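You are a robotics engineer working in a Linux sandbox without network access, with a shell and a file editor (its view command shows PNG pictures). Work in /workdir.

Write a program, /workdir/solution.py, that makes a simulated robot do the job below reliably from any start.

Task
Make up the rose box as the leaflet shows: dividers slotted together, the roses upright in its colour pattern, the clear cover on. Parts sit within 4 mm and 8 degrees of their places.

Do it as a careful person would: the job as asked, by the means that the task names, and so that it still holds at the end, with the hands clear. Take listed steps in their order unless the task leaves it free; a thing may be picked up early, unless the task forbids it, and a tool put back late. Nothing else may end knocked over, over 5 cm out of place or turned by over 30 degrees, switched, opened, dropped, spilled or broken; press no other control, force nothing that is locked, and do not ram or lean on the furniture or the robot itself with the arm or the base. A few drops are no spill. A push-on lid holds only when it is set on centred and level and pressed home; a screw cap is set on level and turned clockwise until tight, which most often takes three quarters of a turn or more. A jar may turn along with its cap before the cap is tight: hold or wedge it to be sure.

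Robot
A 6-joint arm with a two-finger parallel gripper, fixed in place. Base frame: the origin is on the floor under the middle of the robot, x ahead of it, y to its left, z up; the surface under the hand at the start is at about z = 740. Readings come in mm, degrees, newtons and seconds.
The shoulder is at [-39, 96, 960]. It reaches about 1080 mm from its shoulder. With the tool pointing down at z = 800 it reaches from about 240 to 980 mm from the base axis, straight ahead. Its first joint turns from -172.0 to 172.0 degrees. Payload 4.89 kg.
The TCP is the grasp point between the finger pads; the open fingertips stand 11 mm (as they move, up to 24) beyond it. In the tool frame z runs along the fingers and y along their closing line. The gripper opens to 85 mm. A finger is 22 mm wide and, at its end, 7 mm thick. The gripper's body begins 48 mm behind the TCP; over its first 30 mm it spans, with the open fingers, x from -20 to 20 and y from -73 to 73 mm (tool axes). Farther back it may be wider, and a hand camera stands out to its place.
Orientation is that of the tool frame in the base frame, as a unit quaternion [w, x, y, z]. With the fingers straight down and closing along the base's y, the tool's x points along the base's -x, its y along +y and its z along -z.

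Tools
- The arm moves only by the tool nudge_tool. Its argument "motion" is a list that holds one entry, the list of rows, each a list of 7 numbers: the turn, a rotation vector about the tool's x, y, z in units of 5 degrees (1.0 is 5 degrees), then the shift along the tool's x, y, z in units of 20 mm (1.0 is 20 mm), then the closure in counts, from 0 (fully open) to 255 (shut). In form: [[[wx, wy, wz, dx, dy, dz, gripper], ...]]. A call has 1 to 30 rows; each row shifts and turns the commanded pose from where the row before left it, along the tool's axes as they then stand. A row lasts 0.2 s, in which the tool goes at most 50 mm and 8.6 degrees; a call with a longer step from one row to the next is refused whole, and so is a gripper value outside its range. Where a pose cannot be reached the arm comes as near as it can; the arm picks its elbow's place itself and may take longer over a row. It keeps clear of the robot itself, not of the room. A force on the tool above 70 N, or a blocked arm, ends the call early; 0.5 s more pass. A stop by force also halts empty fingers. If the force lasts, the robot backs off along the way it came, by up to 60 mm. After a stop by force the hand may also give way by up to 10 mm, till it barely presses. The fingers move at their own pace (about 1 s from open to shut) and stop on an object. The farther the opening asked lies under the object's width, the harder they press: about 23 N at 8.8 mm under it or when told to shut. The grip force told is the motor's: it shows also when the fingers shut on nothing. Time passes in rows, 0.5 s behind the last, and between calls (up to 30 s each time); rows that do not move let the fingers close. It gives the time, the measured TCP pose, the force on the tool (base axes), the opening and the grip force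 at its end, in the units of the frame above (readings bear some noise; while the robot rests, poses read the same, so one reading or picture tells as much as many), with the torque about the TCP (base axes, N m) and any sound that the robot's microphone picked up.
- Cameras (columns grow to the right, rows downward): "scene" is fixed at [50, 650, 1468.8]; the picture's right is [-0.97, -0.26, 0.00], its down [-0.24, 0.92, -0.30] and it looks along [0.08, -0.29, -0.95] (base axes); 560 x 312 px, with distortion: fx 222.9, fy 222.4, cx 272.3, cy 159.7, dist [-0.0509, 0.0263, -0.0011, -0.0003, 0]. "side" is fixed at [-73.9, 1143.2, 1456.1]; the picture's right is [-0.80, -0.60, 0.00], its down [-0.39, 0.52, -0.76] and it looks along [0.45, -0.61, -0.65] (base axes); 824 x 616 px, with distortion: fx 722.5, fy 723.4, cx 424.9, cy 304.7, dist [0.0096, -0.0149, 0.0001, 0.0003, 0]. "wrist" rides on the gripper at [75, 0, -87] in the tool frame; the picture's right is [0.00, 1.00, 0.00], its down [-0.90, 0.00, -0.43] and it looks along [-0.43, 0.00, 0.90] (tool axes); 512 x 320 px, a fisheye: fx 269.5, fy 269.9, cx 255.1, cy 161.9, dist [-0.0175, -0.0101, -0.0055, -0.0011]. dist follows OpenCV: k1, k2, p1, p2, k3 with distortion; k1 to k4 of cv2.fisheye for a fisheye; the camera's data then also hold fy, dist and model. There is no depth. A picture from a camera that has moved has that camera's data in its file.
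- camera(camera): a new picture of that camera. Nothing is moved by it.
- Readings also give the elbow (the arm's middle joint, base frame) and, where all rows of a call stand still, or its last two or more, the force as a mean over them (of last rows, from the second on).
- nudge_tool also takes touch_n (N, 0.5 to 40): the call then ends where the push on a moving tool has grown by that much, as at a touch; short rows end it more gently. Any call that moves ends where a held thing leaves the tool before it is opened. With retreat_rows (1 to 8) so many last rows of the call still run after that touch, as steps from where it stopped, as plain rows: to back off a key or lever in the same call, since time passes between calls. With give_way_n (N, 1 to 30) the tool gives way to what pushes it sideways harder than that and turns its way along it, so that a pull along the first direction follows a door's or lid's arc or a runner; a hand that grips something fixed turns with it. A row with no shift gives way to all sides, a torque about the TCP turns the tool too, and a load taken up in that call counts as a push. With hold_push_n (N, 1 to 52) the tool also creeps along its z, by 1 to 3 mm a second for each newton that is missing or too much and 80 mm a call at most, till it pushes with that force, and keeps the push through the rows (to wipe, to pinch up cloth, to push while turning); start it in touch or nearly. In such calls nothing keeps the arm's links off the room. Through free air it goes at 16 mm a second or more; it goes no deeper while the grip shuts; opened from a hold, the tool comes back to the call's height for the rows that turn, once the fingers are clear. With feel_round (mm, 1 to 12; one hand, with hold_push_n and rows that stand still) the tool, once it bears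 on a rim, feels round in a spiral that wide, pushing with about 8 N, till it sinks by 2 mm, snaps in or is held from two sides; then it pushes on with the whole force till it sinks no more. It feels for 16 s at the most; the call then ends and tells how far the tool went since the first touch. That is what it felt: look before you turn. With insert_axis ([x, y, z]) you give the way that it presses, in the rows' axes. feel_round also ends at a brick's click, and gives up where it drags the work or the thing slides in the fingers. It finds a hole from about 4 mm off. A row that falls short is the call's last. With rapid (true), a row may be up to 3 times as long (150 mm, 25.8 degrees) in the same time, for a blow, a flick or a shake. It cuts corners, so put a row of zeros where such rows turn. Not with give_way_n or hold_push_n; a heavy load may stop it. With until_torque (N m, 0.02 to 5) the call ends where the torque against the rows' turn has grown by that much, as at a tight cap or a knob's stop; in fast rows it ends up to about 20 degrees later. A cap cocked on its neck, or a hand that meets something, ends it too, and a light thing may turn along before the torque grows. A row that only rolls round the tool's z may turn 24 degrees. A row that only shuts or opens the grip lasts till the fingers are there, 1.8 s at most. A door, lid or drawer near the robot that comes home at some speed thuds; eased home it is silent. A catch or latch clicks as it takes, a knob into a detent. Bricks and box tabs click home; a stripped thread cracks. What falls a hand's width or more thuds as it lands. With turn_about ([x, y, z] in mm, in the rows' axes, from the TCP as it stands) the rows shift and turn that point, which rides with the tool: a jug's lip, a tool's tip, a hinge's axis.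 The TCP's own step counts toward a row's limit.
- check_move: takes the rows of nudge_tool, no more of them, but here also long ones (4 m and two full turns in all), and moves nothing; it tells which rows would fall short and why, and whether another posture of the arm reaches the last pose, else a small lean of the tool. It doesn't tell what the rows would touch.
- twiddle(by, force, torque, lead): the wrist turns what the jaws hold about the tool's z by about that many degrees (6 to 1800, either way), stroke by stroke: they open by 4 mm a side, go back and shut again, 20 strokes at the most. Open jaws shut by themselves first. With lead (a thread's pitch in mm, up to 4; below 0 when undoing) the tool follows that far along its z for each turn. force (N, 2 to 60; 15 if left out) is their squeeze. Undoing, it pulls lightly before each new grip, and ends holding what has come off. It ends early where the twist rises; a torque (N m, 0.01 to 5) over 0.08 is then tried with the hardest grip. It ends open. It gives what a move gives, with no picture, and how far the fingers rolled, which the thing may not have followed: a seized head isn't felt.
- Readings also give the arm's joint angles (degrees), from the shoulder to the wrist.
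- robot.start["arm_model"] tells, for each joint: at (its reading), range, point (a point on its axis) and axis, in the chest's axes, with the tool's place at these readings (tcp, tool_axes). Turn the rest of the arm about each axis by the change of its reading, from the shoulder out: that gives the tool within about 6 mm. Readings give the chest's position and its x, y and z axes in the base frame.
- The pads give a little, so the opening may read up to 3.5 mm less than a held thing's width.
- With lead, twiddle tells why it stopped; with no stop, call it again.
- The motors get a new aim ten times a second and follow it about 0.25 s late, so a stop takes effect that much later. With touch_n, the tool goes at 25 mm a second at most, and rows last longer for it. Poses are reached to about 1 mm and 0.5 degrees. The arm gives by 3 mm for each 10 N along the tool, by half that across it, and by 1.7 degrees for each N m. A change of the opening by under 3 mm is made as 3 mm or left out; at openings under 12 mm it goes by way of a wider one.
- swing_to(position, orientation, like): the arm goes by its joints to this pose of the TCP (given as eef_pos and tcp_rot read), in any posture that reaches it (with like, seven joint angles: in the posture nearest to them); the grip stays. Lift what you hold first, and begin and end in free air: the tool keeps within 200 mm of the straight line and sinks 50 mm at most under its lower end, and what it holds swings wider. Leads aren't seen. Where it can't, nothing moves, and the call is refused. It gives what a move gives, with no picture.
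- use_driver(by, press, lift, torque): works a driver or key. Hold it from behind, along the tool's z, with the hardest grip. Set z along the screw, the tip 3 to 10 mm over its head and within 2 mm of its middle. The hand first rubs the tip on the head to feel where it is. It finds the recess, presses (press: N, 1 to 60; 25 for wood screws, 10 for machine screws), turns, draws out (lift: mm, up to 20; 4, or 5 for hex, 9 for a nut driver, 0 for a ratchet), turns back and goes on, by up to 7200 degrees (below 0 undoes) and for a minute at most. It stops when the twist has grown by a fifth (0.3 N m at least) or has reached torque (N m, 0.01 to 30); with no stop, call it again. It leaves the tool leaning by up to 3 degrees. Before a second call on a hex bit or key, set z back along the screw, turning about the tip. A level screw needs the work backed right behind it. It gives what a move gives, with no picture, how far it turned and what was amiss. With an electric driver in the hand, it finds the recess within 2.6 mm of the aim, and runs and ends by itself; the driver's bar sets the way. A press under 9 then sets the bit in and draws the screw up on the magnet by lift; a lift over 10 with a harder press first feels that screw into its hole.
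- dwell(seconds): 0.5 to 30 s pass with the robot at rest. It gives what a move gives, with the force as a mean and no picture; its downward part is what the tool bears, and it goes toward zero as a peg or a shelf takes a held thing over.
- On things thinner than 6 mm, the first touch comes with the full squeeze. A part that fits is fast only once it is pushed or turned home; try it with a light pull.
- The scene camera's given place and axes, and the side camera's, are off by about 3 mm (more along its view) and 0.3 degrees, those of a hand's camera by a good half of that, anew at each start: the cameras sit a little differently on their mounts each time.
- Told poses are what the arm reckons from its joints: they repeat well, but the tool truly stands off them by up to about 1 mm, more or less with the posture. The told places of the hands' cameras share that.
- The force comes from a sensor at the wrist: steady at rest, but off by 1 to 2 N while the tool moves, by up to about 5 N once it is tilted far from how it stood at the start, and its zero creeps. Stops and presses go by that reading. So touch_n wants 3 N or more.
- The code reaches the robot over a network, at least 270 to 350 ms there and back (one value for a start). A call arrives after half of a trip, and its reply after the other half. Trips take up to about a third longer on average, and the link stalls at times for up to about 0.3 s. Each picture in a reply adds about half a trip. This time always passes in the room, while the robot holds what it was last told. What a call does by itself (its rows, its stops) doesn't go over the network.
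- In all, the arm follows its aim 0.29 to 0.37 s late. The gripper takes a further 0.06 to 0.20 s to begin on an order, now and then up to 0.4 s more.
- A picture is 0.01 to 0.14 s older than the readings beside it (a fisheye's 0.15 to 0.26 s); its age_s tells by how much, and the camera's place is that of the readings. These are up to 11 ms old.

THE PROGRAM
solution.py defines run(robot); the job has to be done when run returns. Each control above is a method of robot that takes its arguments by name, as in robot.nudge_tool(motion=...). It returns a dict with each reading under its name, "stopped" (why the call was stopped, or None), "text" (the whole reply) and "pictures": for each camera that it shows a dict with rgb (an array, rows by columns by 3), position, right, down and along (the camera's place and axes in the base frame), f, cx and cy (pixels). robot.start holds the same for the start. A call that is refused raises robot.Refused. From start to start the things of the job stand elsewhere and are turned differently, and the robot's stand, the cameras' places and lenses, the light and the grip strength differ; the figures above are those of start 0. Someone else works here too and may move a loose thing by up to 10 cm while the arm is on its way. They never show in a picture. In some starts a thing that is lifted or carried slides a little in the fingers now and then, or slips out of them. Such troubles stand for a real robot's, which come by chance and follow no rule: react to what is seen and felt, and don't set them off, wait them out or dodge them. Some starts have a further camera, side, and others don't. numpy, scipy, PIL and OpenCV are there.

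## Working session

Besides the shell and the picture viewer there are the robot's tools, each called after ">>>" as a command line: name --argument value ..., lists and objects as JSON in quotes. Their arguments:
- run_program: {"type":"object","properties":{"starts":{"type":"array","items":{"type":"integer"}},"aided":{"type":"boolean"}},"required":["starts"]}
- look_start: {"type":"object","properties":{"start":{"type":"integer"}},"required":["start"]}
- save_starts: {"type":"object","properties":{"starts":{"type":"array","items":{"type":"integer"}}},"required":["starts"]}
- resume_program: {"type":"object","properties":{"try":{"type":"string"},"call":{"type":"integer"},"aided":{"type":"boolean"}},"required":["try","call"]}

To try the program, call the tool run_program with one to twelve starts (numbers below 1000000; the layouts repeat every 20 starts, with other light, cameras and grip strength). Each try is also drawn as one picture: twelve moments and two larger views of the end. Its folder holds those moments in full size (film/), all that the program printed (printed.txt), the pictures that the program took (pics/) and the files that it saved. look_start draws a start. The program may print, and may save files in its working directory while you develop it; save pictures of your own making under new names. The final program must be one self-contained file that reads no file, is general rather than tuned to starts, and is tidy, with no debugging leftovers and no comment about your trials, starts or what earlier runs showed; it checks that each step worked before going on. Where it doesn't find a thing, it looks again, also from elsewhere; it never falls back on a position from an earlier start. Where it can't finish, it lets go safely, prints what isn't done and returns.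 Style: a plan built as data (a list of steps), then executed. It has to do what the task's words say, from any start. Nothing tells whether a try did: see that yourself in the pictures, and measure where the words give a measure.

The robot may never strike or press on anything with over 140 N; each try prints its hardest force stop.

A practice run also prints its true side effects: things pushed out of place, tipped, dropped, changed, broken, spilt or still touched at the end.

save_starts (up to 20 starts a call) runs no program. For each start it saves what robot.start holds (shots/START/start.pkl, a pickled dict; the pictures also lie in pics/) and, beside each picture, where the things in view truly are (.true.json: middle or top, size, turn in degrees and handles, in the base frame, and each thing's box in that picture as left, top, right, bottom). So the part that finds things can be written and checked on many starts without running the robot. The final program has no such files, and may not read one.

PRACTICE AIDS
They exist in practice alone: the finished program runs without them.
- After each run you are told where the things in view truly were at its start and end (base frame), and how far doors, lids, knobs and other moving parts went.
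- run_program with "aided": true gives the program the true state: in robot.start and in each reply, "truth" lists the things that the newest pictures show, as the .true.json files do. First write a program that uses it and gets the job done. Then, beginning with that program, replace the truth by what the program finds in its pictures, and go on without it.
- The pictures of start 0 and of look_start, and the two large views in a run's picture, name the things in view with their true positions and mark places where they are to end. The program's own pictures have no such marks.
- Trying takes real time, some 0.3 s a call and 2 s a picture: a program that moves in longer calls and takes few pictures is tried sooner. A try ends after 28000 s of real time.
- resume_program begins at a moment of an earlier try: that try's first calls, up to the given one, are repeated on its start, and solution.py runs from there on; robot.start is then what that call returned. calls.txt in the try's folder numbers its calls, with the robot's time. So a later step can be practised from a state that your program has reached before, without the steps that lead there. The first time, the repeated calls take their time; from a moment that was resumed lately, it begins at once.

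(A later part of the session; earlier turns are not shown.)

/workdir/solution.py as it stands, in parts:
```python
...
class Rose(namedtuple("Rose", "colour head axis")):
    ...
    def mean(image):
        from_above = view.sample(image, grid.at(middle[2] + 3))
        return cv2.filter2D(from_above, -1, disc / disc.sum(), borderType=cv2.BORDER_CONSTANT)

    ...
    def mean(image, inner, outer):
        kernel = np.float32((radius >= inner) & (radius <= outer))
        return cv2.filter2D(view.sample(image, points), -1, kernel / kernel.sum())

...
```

>>> run_program --starts '[309,308,311,314,317,320,325,329,330,336,323,327]'

```text
start 309: the program ran to its end; ended at 954 s after 559 calls; force stops 0; side effects: none; picture: runs/046_start309/film.png
truly, at the start (base frame, mm): long divider middle [618.0, 710.0, 766.0], turned -90.0 degrees; long divider middle [644.0, 710.0, 766.0], turned -90.0 degrees; short divider middle [540.0, 710.0, 766.0], turned -90.0 degrees; short divider middle [566.0, 710.0, 766.0], turned -90.0 degrees; short divider middle [592.0, 710.0, 766.0], turned -90.0 degrees; red paper rose middle [357.0, 469.0, 777.0], turned -146.0 degrees; pink paper rose middle [486.0, 741.0, 777.0], turned -90.0 degrees; pink paper rose middle [424.0, 803.0, 777.0], turned -90.0 degrees; red paper rose middle [486.0, 617.0, 777.0], turned -90.0 degrees; pink paper rose middle [376.0, 665.0, 777.0], turned 176.0 degrees; white paper rose middle [362.0, 741.0, 777.0], turned -90.0 degrees; white paper rose middle [486.0, 803.0, 777.0], turned -90.0 degrees; pink paper rose middle [558.0, 880.0, 760.0], turned 177.0 degrees; red paper rose middle [486.0, 679.0, 777.0], turned -90.0 degrees; pink paper rose middle [424.0,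 741.0, 777.0], turned -90.0 degrees; pink paper rose middle [362.0, 803.0, 777.0], turned -90.0 degrees
truly, at the end (base frame, mm): long divider middle [552.0, 424.0, 771.0], turned -90.0 degrees; long divider middle [494.0, 424.0, 771.0], turned -90.0 degrees; short divider middle [523.0, 482.0, 771.0], turned 180.0 degrees; short divider middle [523.0, 367.0, 771.0], turned -180.0 degrees; short divider middle [523.0, 424.0, 771.0], turned -180.0 degrees; red paper rose middle [581.0, 338.0, 782.0], turned 155.0 degrees; pink paper rose middle [523.0, 338.0, 782.0], turned -45.0 degrees; pink paper rose middle [464.0, 395.0, 782.0], turned -135.0 degrees; red paper rose middle [465.0, 338.0, 782.0], turned -150.0 degrees; pink paper rose middle [581.0, 396.0, 782.0], turned 114.0 degrees; white paper rose middle [523.0, 396.0, 782.0], turned -135.0 degrees; white paper rose middle [522.0, 455.0, 782.0], turned -45.0 degrees; pink paper rose middle [464.0, 453.0, 782.0], turned -19.0 degrees; red paper rose middle [464.0, 513.0, 782.0], turned -60.0 degrees; pink paper rose middle [581.0, 455.0, 782.0], turned -150.0 degrees; pink paper rose middle [523.0, 512.0, 782.0], turned -75.0 degrees
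set a pink rose: the fingers met something on the way down

start 308: the program ran to its end; ended at 991 s after 579 calls; force stops 0; side effects: none; picture: runs/046_start308/film.png
truly, at the start (base frame, mm): long divider middle [518.0, 710.0, 766.0], turned -90.0 degrees; long divider middle [544.0, 710.0, 766.0], turned -90.0 degrees; short divider middle [440.0, 710.0, 766.0], turned -90.0 degrees; short divider middle [466.0, 710.0, 766.0], turned -90.0 degrees; short divider middle [492.0, 710.0, 766.0], turned -90.0 degrees; red paper rose middle [262.0, 679.0, 777.0], turned -90.0 degrees; pink paper rose middle [386.0, 741.0, 777.0], turned -90.0 degrees; pink paper rose middle [233.0, 550.0, 777.0], turned -167.0 degrees; red paper rose middle [265.0, 357.0, 777.0], turned 128.0 degrees; pink paper rose middle [324.0, 679.0, 777.0], turned -90.0 degrees; white paper rose middle [262.0, 741.0, 777.0], turned -90.0 degrees; white paper rose middle [386.0, 803.0, 777.0], turned -90.0 degrees; pink paper rose middle [262.0, 617.0, 777.0], turned -90.0 degrees; red paper rose middle [235.0, 431.0, 777.0], turned -134.0 degrees; pink paper rose middle [324.0, 741.0, 777.0], turned -90.0 degrees; pink paper rose middle [262.0, 803.0, 777.0], turned -90.0 degrees
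truly, at the end (base frame, mm): long divider middle [451.0, 426.0, 771.0], turned -90.0 degrees; long divider middle [393.0, 425.0, 771.0], turned -90.0 degrees; short divider middle [422.0, 483.0, 771.0], turned -180.0 degrees; short divider middle [422.0, 368.0, 771.0], turned -179.0 degrees; short divider middle [422.0, 426.0, 771.0], turned -180.0 degrees; red paper rose middle [364.0, 512.0, 782.0], turned -74.0 degrees; pink paper rose middle [362.0, 397.0, 782.0], turned -134.0 degrees; pink paper rose middle [481.0, 398.0, 782.0], turned 118.0 degrees; red paper rose middle [479.0, 340.0, 782.0], turned 69.0 degrees; pink paper rose middle [480.0, 456.0, 782.0], turned -134.0 degrees; white paper rose middle [422.0, 396.0, 782.0], turned -44.0 degrees; white paper rose middle [422.0, 455.0, 782.0], turned -61.0 degrees; pink paper rose middle [423.0, 338.0, 782.0], turned -75.0 degrees; red paper rose middle [364.0, 338.0, 782.0], turned -105.0 degrees; pink paper rose middle [422.0, 512.0, 782.0], turned -74.0 degrees; pink paper rose middle [363.0, 455.0, 782.0], turned -165.0 degrees
set a red rose: the part isn't in the fingers
set a red rose: the part isn't in the fingers

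start 311: the program ran to its end; ended at 908 s after 520 calls; force stops 0; side effects: none; picture: runs/046_start311/film.png
truly, at the start (base frame, mm): long divider middle [518.0, 710.0, 766.0], turned -90.0 degrees; long divider middle [544.0, 710.0, 766.0], turned -90.0 degrees; short divider middle [440.0, 710.0, 766.0], turned -90.0 degrees; short divider middle [466.0, 710.0, 766.0], turned -90.0 degrees; short divider middle [492.0, 710.0, 766.0], turned -90.0 degrees; red paper rose middle [233.0, 444.0, 777.0], turned -36.0 degrees; pink paper rose middle [386.0, 741.0, 777.0], turned -90.0 degrees; pink paper rose middle [324.0, 803.0, 777.0], turned -90.0 degrees; red paper rose middle [245.0, 357.0, 777.0], turned 10.0 degrees; pink paper rose middle [232.0, 641.0, 777.0], turned -149.0 degrees; white paper rose middle [262.0, 741.0, 777.0], turned -90.0 degrees; white paper rose middle [386.0, 803.0, 777.0], turned -90.0 degrees; pink paper rose middle [266.0, 538.0, 777.0], turned 124.0 degrees; red paper rose middle [386.0, 679.0, 777.0], turned -90.0 degrees; pink paper rose middle [457.0, 876.0, 760.0], turned -5.0 degrees; pink paper rose middle [262.0, 803.0, 777.0], turned -90.0 degrees
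truly, at the end (base frame, mm): long divider middle [452.0, 425.0, 771.0], turned -90.0 degrees; long divider middle [394.0, 425.0, 771.0], turned -90.0 degrees; short divider middle [423.0, 483.0, 771.0], turned 180.0 degrees; short divider middle [423.0, 367.0, 771.0], turned -180.0 degrees; short divider middle [423.0, 425.0, 771.0], turned 180.0 degrees; red paper rose middle [480.0, 338.0, 782.0], turned -110.0 degrees; pink paper rose middle [482.0, 454.0, 782.0], turned -150.0 degrees; pink paper rose middle [365.0, 396.0, 782.0], turned -135.0 degrees; red paper rose middle [364.0, 338.0, 782.0], turned 43.0 degrees; pink paper rose middle [423.0, 338.0, 782.0], turned -136.0 degrees; white paper rose middle [422.0, 396.0, 782.0], turned -75.0 degrees; white paper rose middle [422.0, 454.0, 782.0], turned -45.0 degrees; pink paper rose middle [481.0, 396.0, 782.0], turned 47.0 degrees; red paper rose middle [481.0, 512.0, 782.0], turned -60.0 degrees; pink paper rose middle [364.0, 454.0, 782.0], turned 83.0 degrees; pink paper rose middle [423.0, 512.0, 782.0], turned -75.0 degrees

start 314: the program ran to its end; ended at 776 s after 463 calls; force stops 0; side effects: none; picture: runs/046_start314/film.png
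truly, at the start (base frame, mm): long divider middle [518.0, 660.0, 766.0], turned -90.0 degrees; long divider middle [544.0, 660.0, 766.0], turned -90.0 degrees; short divider middle [440.0, 660.0, 766.0], turned -90.0 degrees; short divider middle [466.0, 660.0, 766.0], turned -90.0 degrees; short divider middle [492.0, 660.0, 766.0], turned -90.0 degrees; red paper rose middle [262.0, 629.0, 777.0], turned -90.0 degrees; pink paper rose middle [386.0, 691.0, 777.0], turned -90.0 degrees; pink paper rose middle [293.0, 463.0, 777.0], turned -91.0 degrees; red paper rose middle [386.0, 567.0, 777.0], turned -90.0 degrees; pink paper rose middle [324.0, 629.0, 777.0], turned -90.0 degrees; white paper rose middle [262.0, 691.0, 777.0], turned -90.0 degrees; white paper rose middle [386.0, 753.0, 777.0], turned -90.0 degrees; pink paper rose middle [234.0, 329.0, 777.0], turned 3.0 degrees; red paper rose middle [386.0, 629.0, 777.0], turned -90.0 degrees; pink paper rose middle [324.0, 691.0, 777.0], turned -90.0 degrees; pink paper rose middle [300.0, 780.0, 777.0], turned 116.0 degrees
truly, at the end (base frame, mm): long divider middle [452.0, 375.0, 771.0], turned -90.0 degrees; long divider middle [394.0, 375.0, 771.0], turned -90.0 degrees; short divider middle [423.0, 433.0, 771.0], turned 180.0 degrees; short divider middle [423.0, 317.0, 771.0], turned -180.0 degrees; short divider middle [423.0, 375.0, 771.0], turned -180.0 degrees; red paper rose middle [366.0, 461.0, 782.0], turned -76.0 degrees; pink paper rose middle [364.0, 347.0, 782.0], turned -135.0 degrees; pink paper rose middle [481.0, 345.0, 782.0], turned -121.0 degrees; red paper rose middle [481.0, 288.0, 782.0], turned -150.0 degrees; pink paper rose middle [481.0, 406.0, 782.0], turned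 -136.0 degrees; white paper rose middle [423.0, 346.0, 782.0], turned -135.0 degrees; white paper rose middle [424.0, 403.0, 782.0], turned -60.0 degrees; pink paper rose middle [423.0, 288.0, 782.0], turned 33.0 degrees; red paper rose middle [482.0, 462.0, 782.0], turned -61.0 degrees; pink paper rose middle [424.0, 462.0, 782.0], turned -76.0 degrees; pink paper rose middle [364.0, 405.0, 782.0], turned 45.0 degrees

start 317: the program ran to its end; ended at 1008 s after 570 calls; force stops 0; side effects: none; picture: runs/046_start317/film.png
truly, at the start (base frame, mm): long divider middle [568.0, 660.0, 766.0], turned -90.0 degrees; long divider middle [594.0, 660.0, 766.0], turned -90.0 degrees; short divider middle [490.0, 660.0, 766.0], turned -90.0 degrees; short divider middle [516.0, 660.0, 766.0], turned -90.0 degrees; short divider middle [542.0, 660.0, 766.0], turned -90.0 degrees; red paper rose middle [312.0, 629.0, 777.0], turned -90.0 degrees; pink paper rose middle [436.0, 691.0, 777.0], turned -90.0 degrees; pink paper rose middle [374.0, 753.0, 777.0], turned -90.0 degrees; red paper rose middle [284.0, 365.0, 777.0], turned -175.0 degrees; pink paper rose middle [281.0, 431.0, 777.0], turned -57.0 degrees; white paper rose middle [312.0, 691.0, 777.0], turned -90.0 degrees; white paper rose middle [436.0, 753.0, 777.0], turned -90.0 degrees; pink paper rose middle [312.0, 567.0, 777.0], turned -90.0 degrees; red paper rose middle [436.0, 629.0, 777.0], turned -90.0 degrees; pink paper rose middle [374.0, 691.0, 777.0], turned -90.0 degrees; pink paper rose middle [312.0, 753.0, 777.0], turned -90.0 degrees
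truly, at the end (base frame, mm): long divider middle [504.0, 375.0, 771.0], turned -90.0 degrees; long divider middle [446.0, 375.0, 771.0], turned -90.0 degrees; short divider middle [475.0, 433.0, 771.0], turned -180.0 degrees; short divider middle [475.0, 375.0, 771.0], turned -180.0 degrees; short divider middle [475.0, 317.0, 771.0], turned -180.0 degrees; red paper rose middle [416.0, 462.0, 782.0], turned -75.0 degrees; pink paper rose middle [532.0, 406.0, 782.0], turned -135.0 degrees; pink paper rose middle [474.0, 463.0, 782.0], turned -45.0 degrees; red paper rose middle [532.0, 290.0, 782.0], turned 126.0 degrees; pink paper rose middle [532.0, 349.0, 782.0], turned -116.0 degrees; white paper rose middle [475.0, 347.0, 782.0], turned -135.0 degrees; white paper rose middle [474.0, 405.0, 782.0], turned -45.0 degrees; pink paper rose middle [474.0, 288.0, 782.0], turned -60.0 degrees; red paper rose middle [531.0, 464.0, 782.0], turned -150.0 degrees; pink paper rose middle [416.0, 346.0, 782.0], turned -150.0 degrees; pink paper rose middle [416.0, 406.0, 782.0], turned -165.0 degrees
slot in a long divider: the divider met the rim

start 320: the program ran to its end; ended at 2059 s after 1060 calls; force stops 0; side effects: none; picture: runs/046_start320/film.png
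truly, at the start (base frame, mm): long divider middle [518.0, 710.0, 766.0], turned -90.0 degrees; long divider middle [544.0, 710.0, 766.0], turned -90.0 degrees; short divider middle [440.0, 710.0, 766.0], turned -90.0 degrees; short divider middle [466.0, 710.0, 766.0], turned -90.0 degrees; short divider middle [492.0, 710.0, 766.0], turned -90.0 degrees; red paper rose middle [260.0, 529.0, 777.0], turned -12.0 degrees; pink paper rose middle [386.0, 741.0, 777.0], turned -90.0 degrees; pink paper rose middle [314.0, 876.0, 760.0], turned 29.0 degrees; red paper rose middle [386.0, 617.0, 777.0], turned -90.0 degrees; pink paper rose middle [324.0, 679.0, 777.0], turned -90.0 degrees; white paper rose middle [262.0, 741.0, 777.0], turned -90.0 degrees; white paper rose middle [386.0, 803.0, 777.0], turned -90.0 degrees; pink paper rose middle [261.0, 645.0, 777.0], turned 107.0 degrees; red paper rose middle [386.0, 679.0, 777.0], turned -90.0 degrees; pink paper rose middle [263.0, 414.0, 777.0], turned -28.0 degrees; pink paper rose middle [262.0, 803.0, 777.0], turned -90.0 degrees
truly, at the end (base frame, mm): long divider middle [453.0, 425.0, 771.0], turned -90.0 degrees; long divider middle [395.0, 425.0, 771.0], turned -90.0 degrees; short divider middle [424.0, 425.0, 771.0], turned -180.0 degrees; short divider middle [424.0, 367.0, 771.0], turned -180.0 degrees; short divider middle [424.0, 484.0, 771.0], turned 0.0 degrees; red paper rose middle [482.0, 339.0, 782.0], turned -87.0 degrees; pink paper rose middle [481.0, 454.0, 782.0], turned -143.0 degrees; pink paper rose middle [366.0, 454.0, 782.0], turned -157.0 degrees; red paper rose middle [366.0, 338.0, 782.0], turned -45.0 degrees; pink paper rose middle [424.0, 338.0, 782.0], turned -45.0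 degrees; white paper rose middle [424.0, 396.0, 782.0], turned -75.0 degrees; white paper rose middle [423.0, 453.0, 782.0], turned -75.0 degrees; pink paper rose middle [366.0, 397.0, 782.0], turned 44.0 degrees; red paper rose middle [365.0, 512.0, 782.0], turned -60.0 degrees; pink paper rose middle [482.0, 396.0, 782.0], turned -88.0 degrees; pink paper rose middle [423.0, 512.0, 782.0], turned -74.0 degrees
slot in a short divider: stopped in row 4: the held thing left the tool
slot in a short divider: stopped in row 12: the held thing left the tool
slot in a short divider: stopped in row 4: the held thing left the tool
set a pink rose: the part isn't in the fingers
set a pink rose: the part isn't in the fingers

start 325: the program ran to its end; ended at 1406 s after 757 calls; force stops 0; side effects: none; picture: runs/046_start325/film.png
truly, at the start (base frame, mm): long divider middle [768.0, -240.0, 766.0], turned -90.0 degrees; long divider middle [794.0, -240.0, 766.0], turned -90.0 degrees; short divider middle [690.0, -240.0, 766.0], turned -90.0 degrees; short divider middle [716.0, -240.0, 766.0], turned -90.0 degrees; short divider middle [742.0, -240.0, 766.0], turned -90.0 degrees; red paper rose middle [512.0, -271.0, 777.0], turned -90.0 degrees; pink paper rose middle [636.0, -209.0, 777.0], turned -90.0 degrees; pink paper rose middle [574.0, -147.0, 777.0], turned -90.0 degrees; red paper rose middle [636.0, -333.0, 777.0], turned -90.0 degrees; pink paper rose middle [527.0, -465.0, 777.0], turned -170.0 degrees; white paper rose middle [512.0, -209.0, 777.0], turned -90.0 degrees; white paper rose middle [636.0, -147.0, 777.0], turned -90.0 degrees; pink paper rose middle [512.0, -333.0, 777.0], turned -90.0 degrees; red paper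 rose middle [574.0, -344.0, 777.0], turned 160.0 degrees; pink paper rose middle [574.0, -209.0, 777.0], turned -90.0 degrees; pink paper rose middle [511.0, -135.0, 777.0], turned 32.0 degrees
truly, at the end (base frame, mm): long divider middle [703.0, -523.0, 771.0], turned -90.0 degrees; long divider middle [645.0, -523.0, 771.0], turned -90.0 degrees; short divider middle [674.0, -465.0, 771.0], turned 0.0 degrees; short divider middle [674.0, -582.0, 771.0], turned 0.0 degrees; short divider middle [674.0, -523.0, 771.0], turned 0.0 degrees; red paper rose middle [616.0, -435.0, 782.0], turned -60.0 degrees; pink paper rose middle [731.0, -491.0, 782.0], turned -76.0 degrees; pink paper rose middle [674.0, -435.0, 782.0], turned -166.0 degrees; red paper rose middle [616.0, -610.0, 782.0], turned -150.0 degrees; pink paper rose middle [731.0, -551.0, 782.0], turned -126.0 degrees; white paper rose middle [673.0, -551.0, 782.0], turned -46.0 degrees; white paper rose middle [673.0, -494.0, 782.0], turned -135.0 degrees; pink paper rose middle [673.0, -609.0, 782.0], turned -136.0 degrees; red paper rose middle [733.0, -435.0, 782.0], turned -168.0 degrees; pink paper rose middle [615.0, -551.0, 782.0], turned -46.0 degrees; pink paper rose middle [616.0, -493.0, 782.0], turned 44.0 degrees
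slot in a short divider: stopped in row 8: the held thing left the tool
stand fallen dividers up: stopped in row 5: the held thing left the tool

start 329: the program ran to its end; ended at 992 s after 564 calls; force stops 0; side effects: none; picture: runs/046_start329/film.png
truly, at the start (base frame, mm): long divider middle [618.0, 710.0, 766.0], turned -90.0 degrees; long divider middle [644.0, 710.0, 766.0], turned -90.0 degrees; short divider middle [540.0, 710.0, 766.0], turned -90.0 degrees; short divider middle [566.0, 710.0, 766.0], turned -90.0 degrees; short divider middle [592.0, 710.0, 766.0], turned -90.0 degrees; red paper rose middle [357.0, 469.0, 777.0], turned -146.0 degrees; pink paper rose middle [486.0, 741.0, 777.0], turned -90.0 degrees; pink paper rose middle [424.0, 803.0, 777.0], turned -90.0 degrees; red paper rose middle [486.0, 617.0, 777.0], turned -90.0 degrees; pink paper rose middle [376.0, 665.0, 777.0], turned 176.0 degrees; white paper rose middle [362.0, 741.0, 777.0], turned -90.0 degrees; white paper rose middle [486.0, 803.0, 777.0], turned -90.0 degrees; pink paper rose middle [559.0, 880.0, 760.0], turned 177.0 degrees; red paper rose middle [486.0, 679.0, 777.0], turned -90.0 degrees; pink paper rose middle [424.0, 741.0, 777.0], turned -90.0 degrees; pink paper rose middle [362.0, 803.0, 777.0], turned -90.0 degrees
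truly, at the end (base frame, mm): long divider middle [554.0, 424.0, 771.0], turned -90.0 degrees; long divider middle [496.0, 424.0, 771.0], turned -90.0 degrees; short divider middle [524.0, 483.0, 771.0], turned 180.0 degrees; short divider middle [525.0, 367.0, 771.0], turned -180.0 degrees; short divider middle [525.0, 425.0, 771.0], turned -180.0 degrees; red paper rose middle [582.0, 337.0, 782.0], turned 154.0 degrees; pink paper rose middle [524.0, 339.0, 782.0], turned -45.0 degrees; pink paper rose middle [467.0, 396.0, 782.0], turned -135.0 degrees; red paper rose middle [465.0, 338.0, 782.0], turned -150.0 degrees; pink paper rose middle [582.0, 395.0, 782.0], turned 116.0 degrees; white paper rose middle [524.0, 396.0, 782.0], turned -135.0 degrees; white paper rose middle [523.0, 454.0, 782.0], turned -45.0 degrees; pink paper rose middle [466.0, 453.0, 782.0], turned -103.0 degrees; red paper rose middle [466.0, 513.0, 782.0], turned -60.0 degrees; pink paper rose middle [582.0, 454.0, 782.0], turned -149.0 degrees; pink paper rose middle [523.0, 512.0, 782.0], turned -75.0 degrees

start 330: the program ran to its end; ended at 826 s after 499 calls; force stops 0; side effects: none; picture: runs/046_start330/film.png
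truly, at the start (base frame, mm): long divider middle [642.0, 303.0, 766.0], turned -45.0 degrees; long divider middle [660.0, 321.0, 766.0], turned -45.0 degrees; short divider middle [587.0, 247.0, 766.0], turned -45.0 degrees; short divider middle [605.0, 266.0, 766.0], turned -45.0 degrees; short divider middle [624.0, 284.0, 766.0], turned -45.0 degrees; red paper rose middle [477.0, 368.0, 760.0], turned -132.0 degrees; pink paper rose middle [527.0, 231.0, 777.0], turned -45.0 degrees; pink paper rose middle [499.0, 49.0, 777.0], turned 28.0 degrees; red paper rose middle [614.0, 144.0, 777.0], turned -45.0 degrees; pink paper rose middle [527.0, 144.0, 777.0], turned -45.0 degrees; white paper rose middle [439.0, 144.0, 777.0], turned -45.0 degrees; white paper rose middle [483.0, 275.0, 777.0], turned -45.0 degrees; pink paper rose middle [730.0, -165.0, 777.0], turned -105.0 degrees; red paper rose middle [680.0, -112.0, 777.0], turned 141.0 degrees; pink paper rose middle [571.0, 95.0, 777.0], turned -167.0 degrees; pink paper rose middle [395.0, 187.0, 777.0], turned -45.0 degrees
truly, at the end (base frame, mm): long divider middle [796.0, 58.0, 771.0], turned -45.0 degrees; long divider middle [756.0, 16.0, 771.0], turned -45.0 degrees; short divider middle [735.0, 78.0, 771.0], turned 46.0 degrees; short divider middle [817.0, -4.0, 771.0], turned 45.0 degrees; short divider middle [776.0, 37.0, 771.0], turned 45.0 degrees; red paper rose middle [674.0, 58.0, 782.0], turned -46.0 degrees; pink paper rose middle [714.0, 98.0, 782.0], turned -120.0 degrees; pink paper rose middle [755.0, -25.0, 782.0], turned 72.0 degrees; red paper rose middle [755.0, 139.0, 782.0], turned -16.0 degrees; pink paper rose middle [796.0, 98.0, 782.0], turned -15.0 degrees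; white paper rose middle [797.0, 16.0, 782.0], turned 0.0 degrees; white paper rose middle [755.0, 57.0, 782.0], turned -90.0 degrees; pink paper rose middle [837.0, 57.0, 782.0], turned -46.0 degrees; red paper rose middle [796.0, -66.0, 782.0], turned 112.0 degrees; pink paper rose middle [837.0, -24.0, 782.0], turned 150.0 degrees; pink paper rose middle [714.0, 17.0, 782.0], turned -30.0 degrees

start 336: the program ran to its end; ended at 1265 s after 721 calls; force stops 0; side effects: none; picture: runs/046_start336/film.png
truly, at the start (base frame, mm): long divider middle [340.0, 568.0, 766.0], turned 0.0 degrees; long divider middle [340.0, 594.0, 766.0], turned 0.0 degrees; short divider middle [340.0, 490.0, 766.0], turned 0.0 degrees; short divider middle [340.0, 516.0, 766.0], turned 0.0 degrees; short divider middle [340.0, 542.0, 766.0], turned 0.0 degrees; red paper rose middle [371.0, 312.0, 777.0], turned 0.0 degrees; pink paper rose middle [309.0, 436.0, 777.0], turned 0.0 degrees; pink paper rose middle [247.0, 374.0, 777.0], turned 0.0 degrees; red paper rose middle [433.0, 436.0, 777.0], turned 0.0 degrees; pink paper rose middle [541.0, 296.0, 777.0], turned 115.0 degrees; white paper rose middle [309.0, 312.0, 777.0], turned 0.0 degrees; white paper rose middle [247.0, 436.0, 777.0], turned 0.0 degrees; pink paper rose middle [774.0, 289.0, 777.0], turned 104.0 degrees; red paper rose middle [371.0, 436.0, 777.0], turned 0.0 degrees; pink paper rose middle [309.0, 374.0, 777.0], turned 0.0 degrees; pink paper rose middle [247.0, 312.0, 777.0], turned 0.0 degrees
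truly, at the end (base frame, mm): long divider middle [623.0, 502.0, 771.0], turned 0.0 degrees; long divider middle [623.0, 444.0, 771.0], turned 0.0 degrees; short divider middle [565.0, 473.0, 771.0], turned 90.0 degrees; short divider middle [681.0, 473.0, 771.0], turned 90.0 degrees; short divider middle [623.0, 473.0, 771.0], turned 90.0 degrees; red paper rose middle [535.0, 415.0, 782.0], turned -45.0 degrees; pink paper rose middle [651.0, 414.0, 782.0], turned 45.0 degrees; pink paper rose middle [535.0, 473.0, 782.0], turned -60.0 degrees; red paper rose middle [711.0, 415.0, 782.0], turned -45.0 degrees; pink paper rose middle [594.0, 530.0, 782.0], turned -94.0 degrees; white paper rose middle [651.0, 473.0, 782.0], turned -46.0 degrees; white paper rose middle [593.0, 473.0, 782.0], turned -46.0 degrees; pink paper rose middle [652.0, 531.0, 782.0], turned 177.0 degrees; red paper rose middle [534.0, 532.0, 782.0], turned 30.0 degrees; pink paper rose middle [709.0, 473.0, 782.0], turned -76.0 degrees; pink paper rose middle [593.0, 415.0, 782.0], turned 30.0 degrees
slot in a short divider: stopped in row 4: the held thing left the tool
set a pink rose: the part isn't in the fingers
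set a pink rose: the part isn't in the fingers

start 323: the program ran to its end; ended at 1280 s after 756 calls; force stops 0; side effects: none; picture: runs/046_start323/film.png
truly, at the start (base frame, mm): long divider middle [518.0, 710.0, 766.0], turned -90.0 degrees; long divider middle [544.0, 710.0, 766.0], turned -90.0 degrees; short divider middle [440.0, 710.0, 766.0], turned -90.0 degrees; short divider middle [466.0, 710.0, 766.0], turned -90.0 degrees; short divider middle [492.0, 710.0, 766.0], turned -90.0 degrees; red paper rose middle [262.0, 679.0, 777.0], turned -90.0 degrees; pink paper rose middle [386.0, 741.0, 777.0], turned -90.0 degrees; pink paper rose middle [326.0, 828.0, 777.0], turned 9.0 degrees; red paper rose middle [386.0, 617.0, 777.0], turned -90.0 degrees; pink paper rose middle [324.0, 679.0, 777.0], turned -90.0 degrees; white paper rose middle [262.0, 741.0, 777.0], turned -90.0 degrees; white paper rose middle [386.0, 803.0, 777.0], turned -90.0 degrees; pink paper rose middle [253.0, 518.0, 777.0], turned 40.0 degrees; red paper rose middle [386.0, 679.0, 777.0], turned -90.0 degrees; pink paper rose middle [324.0, 741.0, 777.0], turned -90.0 degrees; pink paper rose middle [262.0, 803.0, 777.0], turned -90.0 degrees
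truly, at the end (base frame, mm): long divider middle [450.0, 425.0, 771.0], turned -90.0 degrees; long divider middle [392.0, 425.0, 771.0], turned -90.0 degrees; short divider middle [421.0, 483.0, 771.0], turned 180.0 degrees; short divider middle [421.0, 368.0, 771.0], turned -180.0 degrees; short divider middle [422.0, 426.0, 771.0], turned -180.0 degrees; red paper rose middle [363.0, 513.0, 782.0], turned -75.0 degrees; pink paper rose middle [478.0, 456.0, 782.0], turned -135.0 degrees; pink paper rose middle [363.0, 455.0, 782.0], turned -67.0 degrees; red paper rose middle [479.0, 339.0, 782.0], turned -153.0 degrees; pink paper rose middle [422.0, 339.0, 782.0], turned -45.0 degrees; white paper rose middle [421.0, 396.0, 782.0], turned -45.0 degrees; white paper rose middle [421.0, 454.0, 782.0], turned -105.0 degrees; pink paper rose middle [478.0, 397.0, 782.0], turned -36.0 degrees; red paper rose middle [480.0, 512.0, 782.0], turned 150.0 degrees; pink paper rose middle [362.0, 397.0, 782.0], turned -165.0 degrees; pink paper rose middle [421.0, 513.0, 782.0], turned -75.0 degrees
set a red rose: stopped in row 8: the held thing left the tool
set a red rose: stopped in row 11: the held thing left the tool
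set a red rose: stopped in row 1: the held thing left the tool
set a red rose: the part isn't in the fingers

start 327: the program ran to its end; ended at 883 s after 508 calls; force stops 0; side effects: none; picture: runs/046_start327/film.png
truly, at the start (base frame, mm): long divider middle [518.0, 710.0, 766.0], turned -90.0 degrees; long divider middle [544.0, 710.0, 766.0], turned -90.0 degrees; short divider middle [440.0, 710.0, 766.0], turned -90.0 degrees; short divider middle [466.0, 710.0, 766.0], turned -90.0 degrees; short divider middle [492.0, 710.0, 766.0], turned -90.0 degrees; red paper rose middle [274.0, 460.0, 777.0], turned -140.0 degrees; pink paper rose middle [386.0, 741.0, 777.0], turned -90.0 degrees; pink paper rose middle [236.0, 549.0, 777.0], turned -55.0 degrees; red paper rose middle [386.0, 617.0, 777.0], turned -90.0 degrees; pink paper rose middle [308.0, 678.0, 777.0], turned 163.0 degrees; white paper rose middle [262.0, 741.0, 777.0], turned -90.0 degrees; white paper rose middle [386.0, 803.0, 777.0], turned -90.0 degrees; pink paper rose middle [262.0, 617.0, 777.0], turned -90.0 degrees; red paper rose middle [386.0, 679.0, 777.0], turned -90.0 degrees; pink paper rose middle [324.0, 741.0, 777.0], turned -90.0 degrees; pink paper rose middle [262.0, 803.0, 777.0], turned -90.0 degrees
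truly, at the end (base frame, mm): long divider middle [450.0, 425.0, 771.0], turned -90.0 degrees; long divider middle [392.0, 425.0, 771.0], turned -90.0 degrees; short divider middle [421.0, 483.0, 771.0], turned 180.0 degrees; short divider middle [422.0, 368.0, 771.0], turned -180.0 degrees; short divider middle [421.0, 426.0, 771.0], turned -180.0 degrees; red paper rose middle [478.0, 339.0, 782.0], turned 163.0 degrees; pink paper rose middle [362.0, 397.0, 782.0], turned -135.0 degrees; pink paper rose middle [479.0, 397.0, 782.0], turned -131.0 degrees; red paper rose middle [363.0, 339.0, 782.0], turned -45.0 degrees; pink paper rose middle [477.0, 456.0, 782.0], turned 75.0 degrees; white paper rose middle [421.0, 397.0, 782.0], turned -45.0 degrees; white paper rose middle [421.0, 456.0, 782.0], turned -75.0 degrees; pink paper rose middle [421.0, 340.0, 782.0], turned -45.0 degrees; red paper rose middle [362.0, 513.0, 782.0], turned -60.0 degrees; pink paper rose middle [420.0, 513.0, 782.0], turned -75.0 degrees; pink paper rose middle [360.0, 455.0, 782.0], turned -165.0 degrees
set a pink rose: the fingers met something on the way down
```

```bash
cd /workdir && cat ends.py && python3 ends.py 046 && cmp solution.py final_v38.py && cmp solution.py runs/046_start327/solution.py && echo same; grep -l "Not done" runs/046_*/printed.txt; cat > t100.py <<'E'
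import numpy as np
# end positions as reported: five dividers (long, long, short x3), then eleven roses r p p r p w w p r p p
D={309:"552 424 494 424 523 482 523 367 523 424 581 338 523 338 464 395 465 338 581 396 523 396 522 455 464 453 464 513 581 455 523 512",
308:"451 426 393 425 422 483 422 368 422 426 364 512 362 397 481 398 479 340 480 456 422 396 422 455 423 338 364 338 422 512 363 455",
311:"452 425 394 425 423 483 423 367 423 425 480 338 482 454 365 396 364 338 423 338 422 396 422 454 481 396 481 512 364 454 423 512",
314:"452 375 394 375 423 433 423 317 423 375 366 461 364 347 481 345 481 288 481 406 423 346 424 403 423 288 482 462 424 462 364 405",
317:"504 375 446 375 475 433 475 375 475 317 416 462 532 406 474 463 532 290 532 349 475 347 474 405 474 288 531 464 416 346 416 406",
320:"453 425 395 425 424 425 424 367 424 484 482 339 481 454 366 454 366 338 424 338 424 396 423 453 366 397 365 512 482 396 423 512",
325:"703 -523 645 -523 674 -465 674 -582 674 -523 616 -435 731 -491 674 -435 616 -610 731 -551 673 -551 673 -494 673 -609 733 -435 615 -551 616 -493",
329:"554 424 496 424 524 483 525 367 525 425 582 337 524 339 467 396 465 338 582 395 524 396 523 454 466 453 466 513 582 454 523 512",
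330:"796 58 756 16 735 78 817 -4 776 37 674 58 714 98 755 -25 755 139 796 98 797 16 755 57 837 57 796 -66 837 -24 714 17",
336:"623 502 623 444 565 473 681 473 623 473 535 415 651 414 535 473 711 415 594 530 651 473 593 473 652 531 534 532 709 473 593 415",
323:"450 425 392 425 421 483 421 368 422 426 363 513 478 456 363 455 479 339 422 339 421 396 421 454 478 397 480 512 362 397 421 513",
327:"450 425 392 425 421 483 422 368 421 426 478 339 362 397 479 397 363 339 477 456 421 397 421 456 421 340 362 513 420 513 360 455"}
cells={'w':[(s*29,0) for s in(-1,1)],'r':[(s*87,t*58) for s in(-1,1) for t in(-1,1)],'p':[(s*29,t*58) for s in(-1,1) for t in(-1,1)]+[(s*87,0) for s in(-1,1)]}
for k,s in D.items():
    P=np.array(s.split(),float).reshape(-1,2); c=P[:5].mean(0); a=np.radians({330:-45,336:0}.get(k,-90))
    L=(P-c)@np.array([[np.cos(a),-np.sin(a)],[np.sin(a),np.cos(a)]])
    dv=max([min(np.hypot(*(p-q)) for q in ((0,29),(0,-29))) for p in L[:2]]+[min(np.hypot(*(p-q)) for q in ((0,0),(58,0),(-58,0))) for p in L[2:5]])
    print(k,'dividers %.1f'%dv,'roses %.1f'%max(min(np.hypot(*(p-q)) for q in cells[col]) for p,col in zip(L[5:],'rpprpwwprpp')))
E
python3 t100.py
```

```text
import sys,glob,json,numpy as np
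from lab import *
ims=[]
for r in sorted(glob.glob(f'runs/{sys.argv[1]}_*')):
    fs=sorted(glob.glob(f'{r}/pics/*_wrist.png'),key=lambda f:int(f.split('/')[-1].split('_')[0]))
    im=np.array(Image.open(fs[-1]).convert('RGB')).copy(); cv2.putText(im,r[-3:],(5,25),0,0.8,(255,255,0),2); ims.append(im[:290,60:450]*1.15)
save(ims,'o.png',4,0.85)
same
309 dividers 0.8 roses 2.1
308 dividers 0.6 roses 2.0
311 dividers 0.0 roses 1.0
314 dividers 0.0 roses 2.0
317 dividers 0.0 roses 3.2
320 dividers 0.8 roses 1.6
325 dividers 0.8 roses 3.4
329 dividers 0.9 roses 1.8
330 dividers 0.7 roses 0.7
336 dividers 0.0 roses 2.2
323 dividers 1.0 roses 2.0
327 dividers 1.0 roses 3.3
```

View /workdir/o.png

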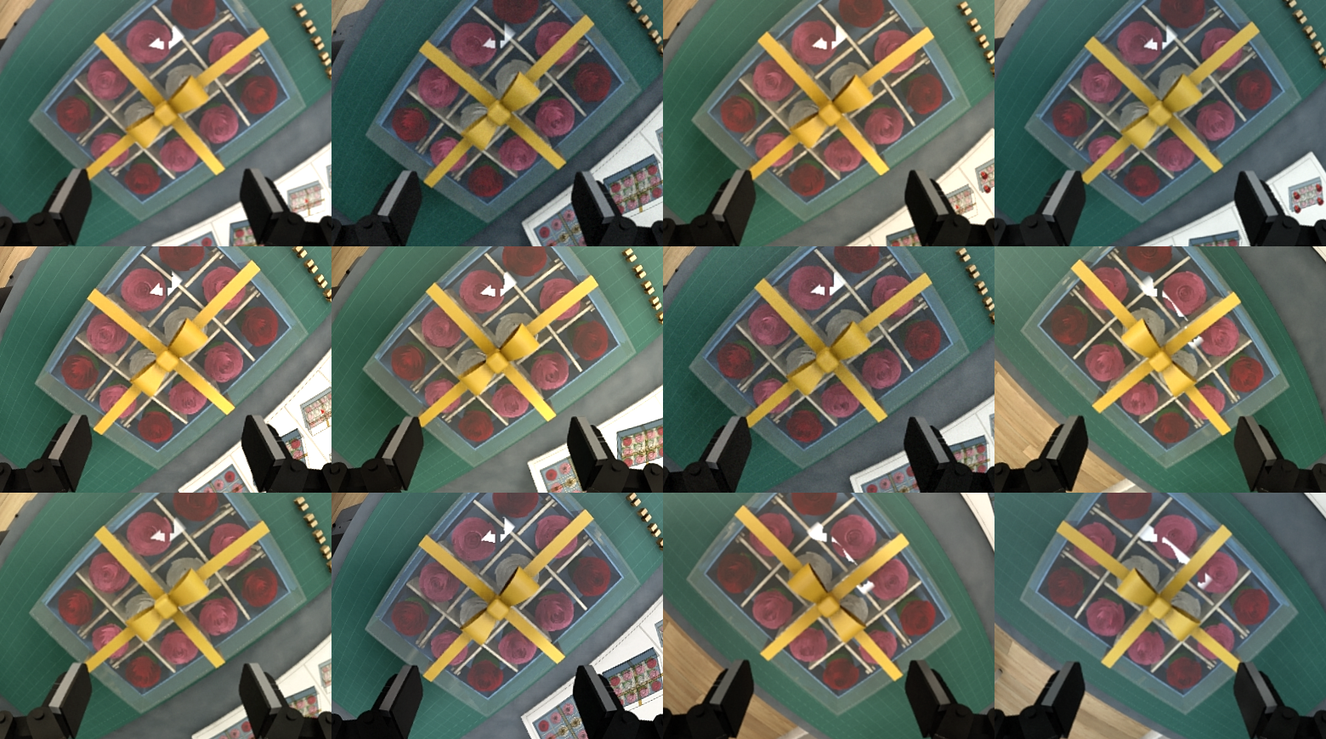

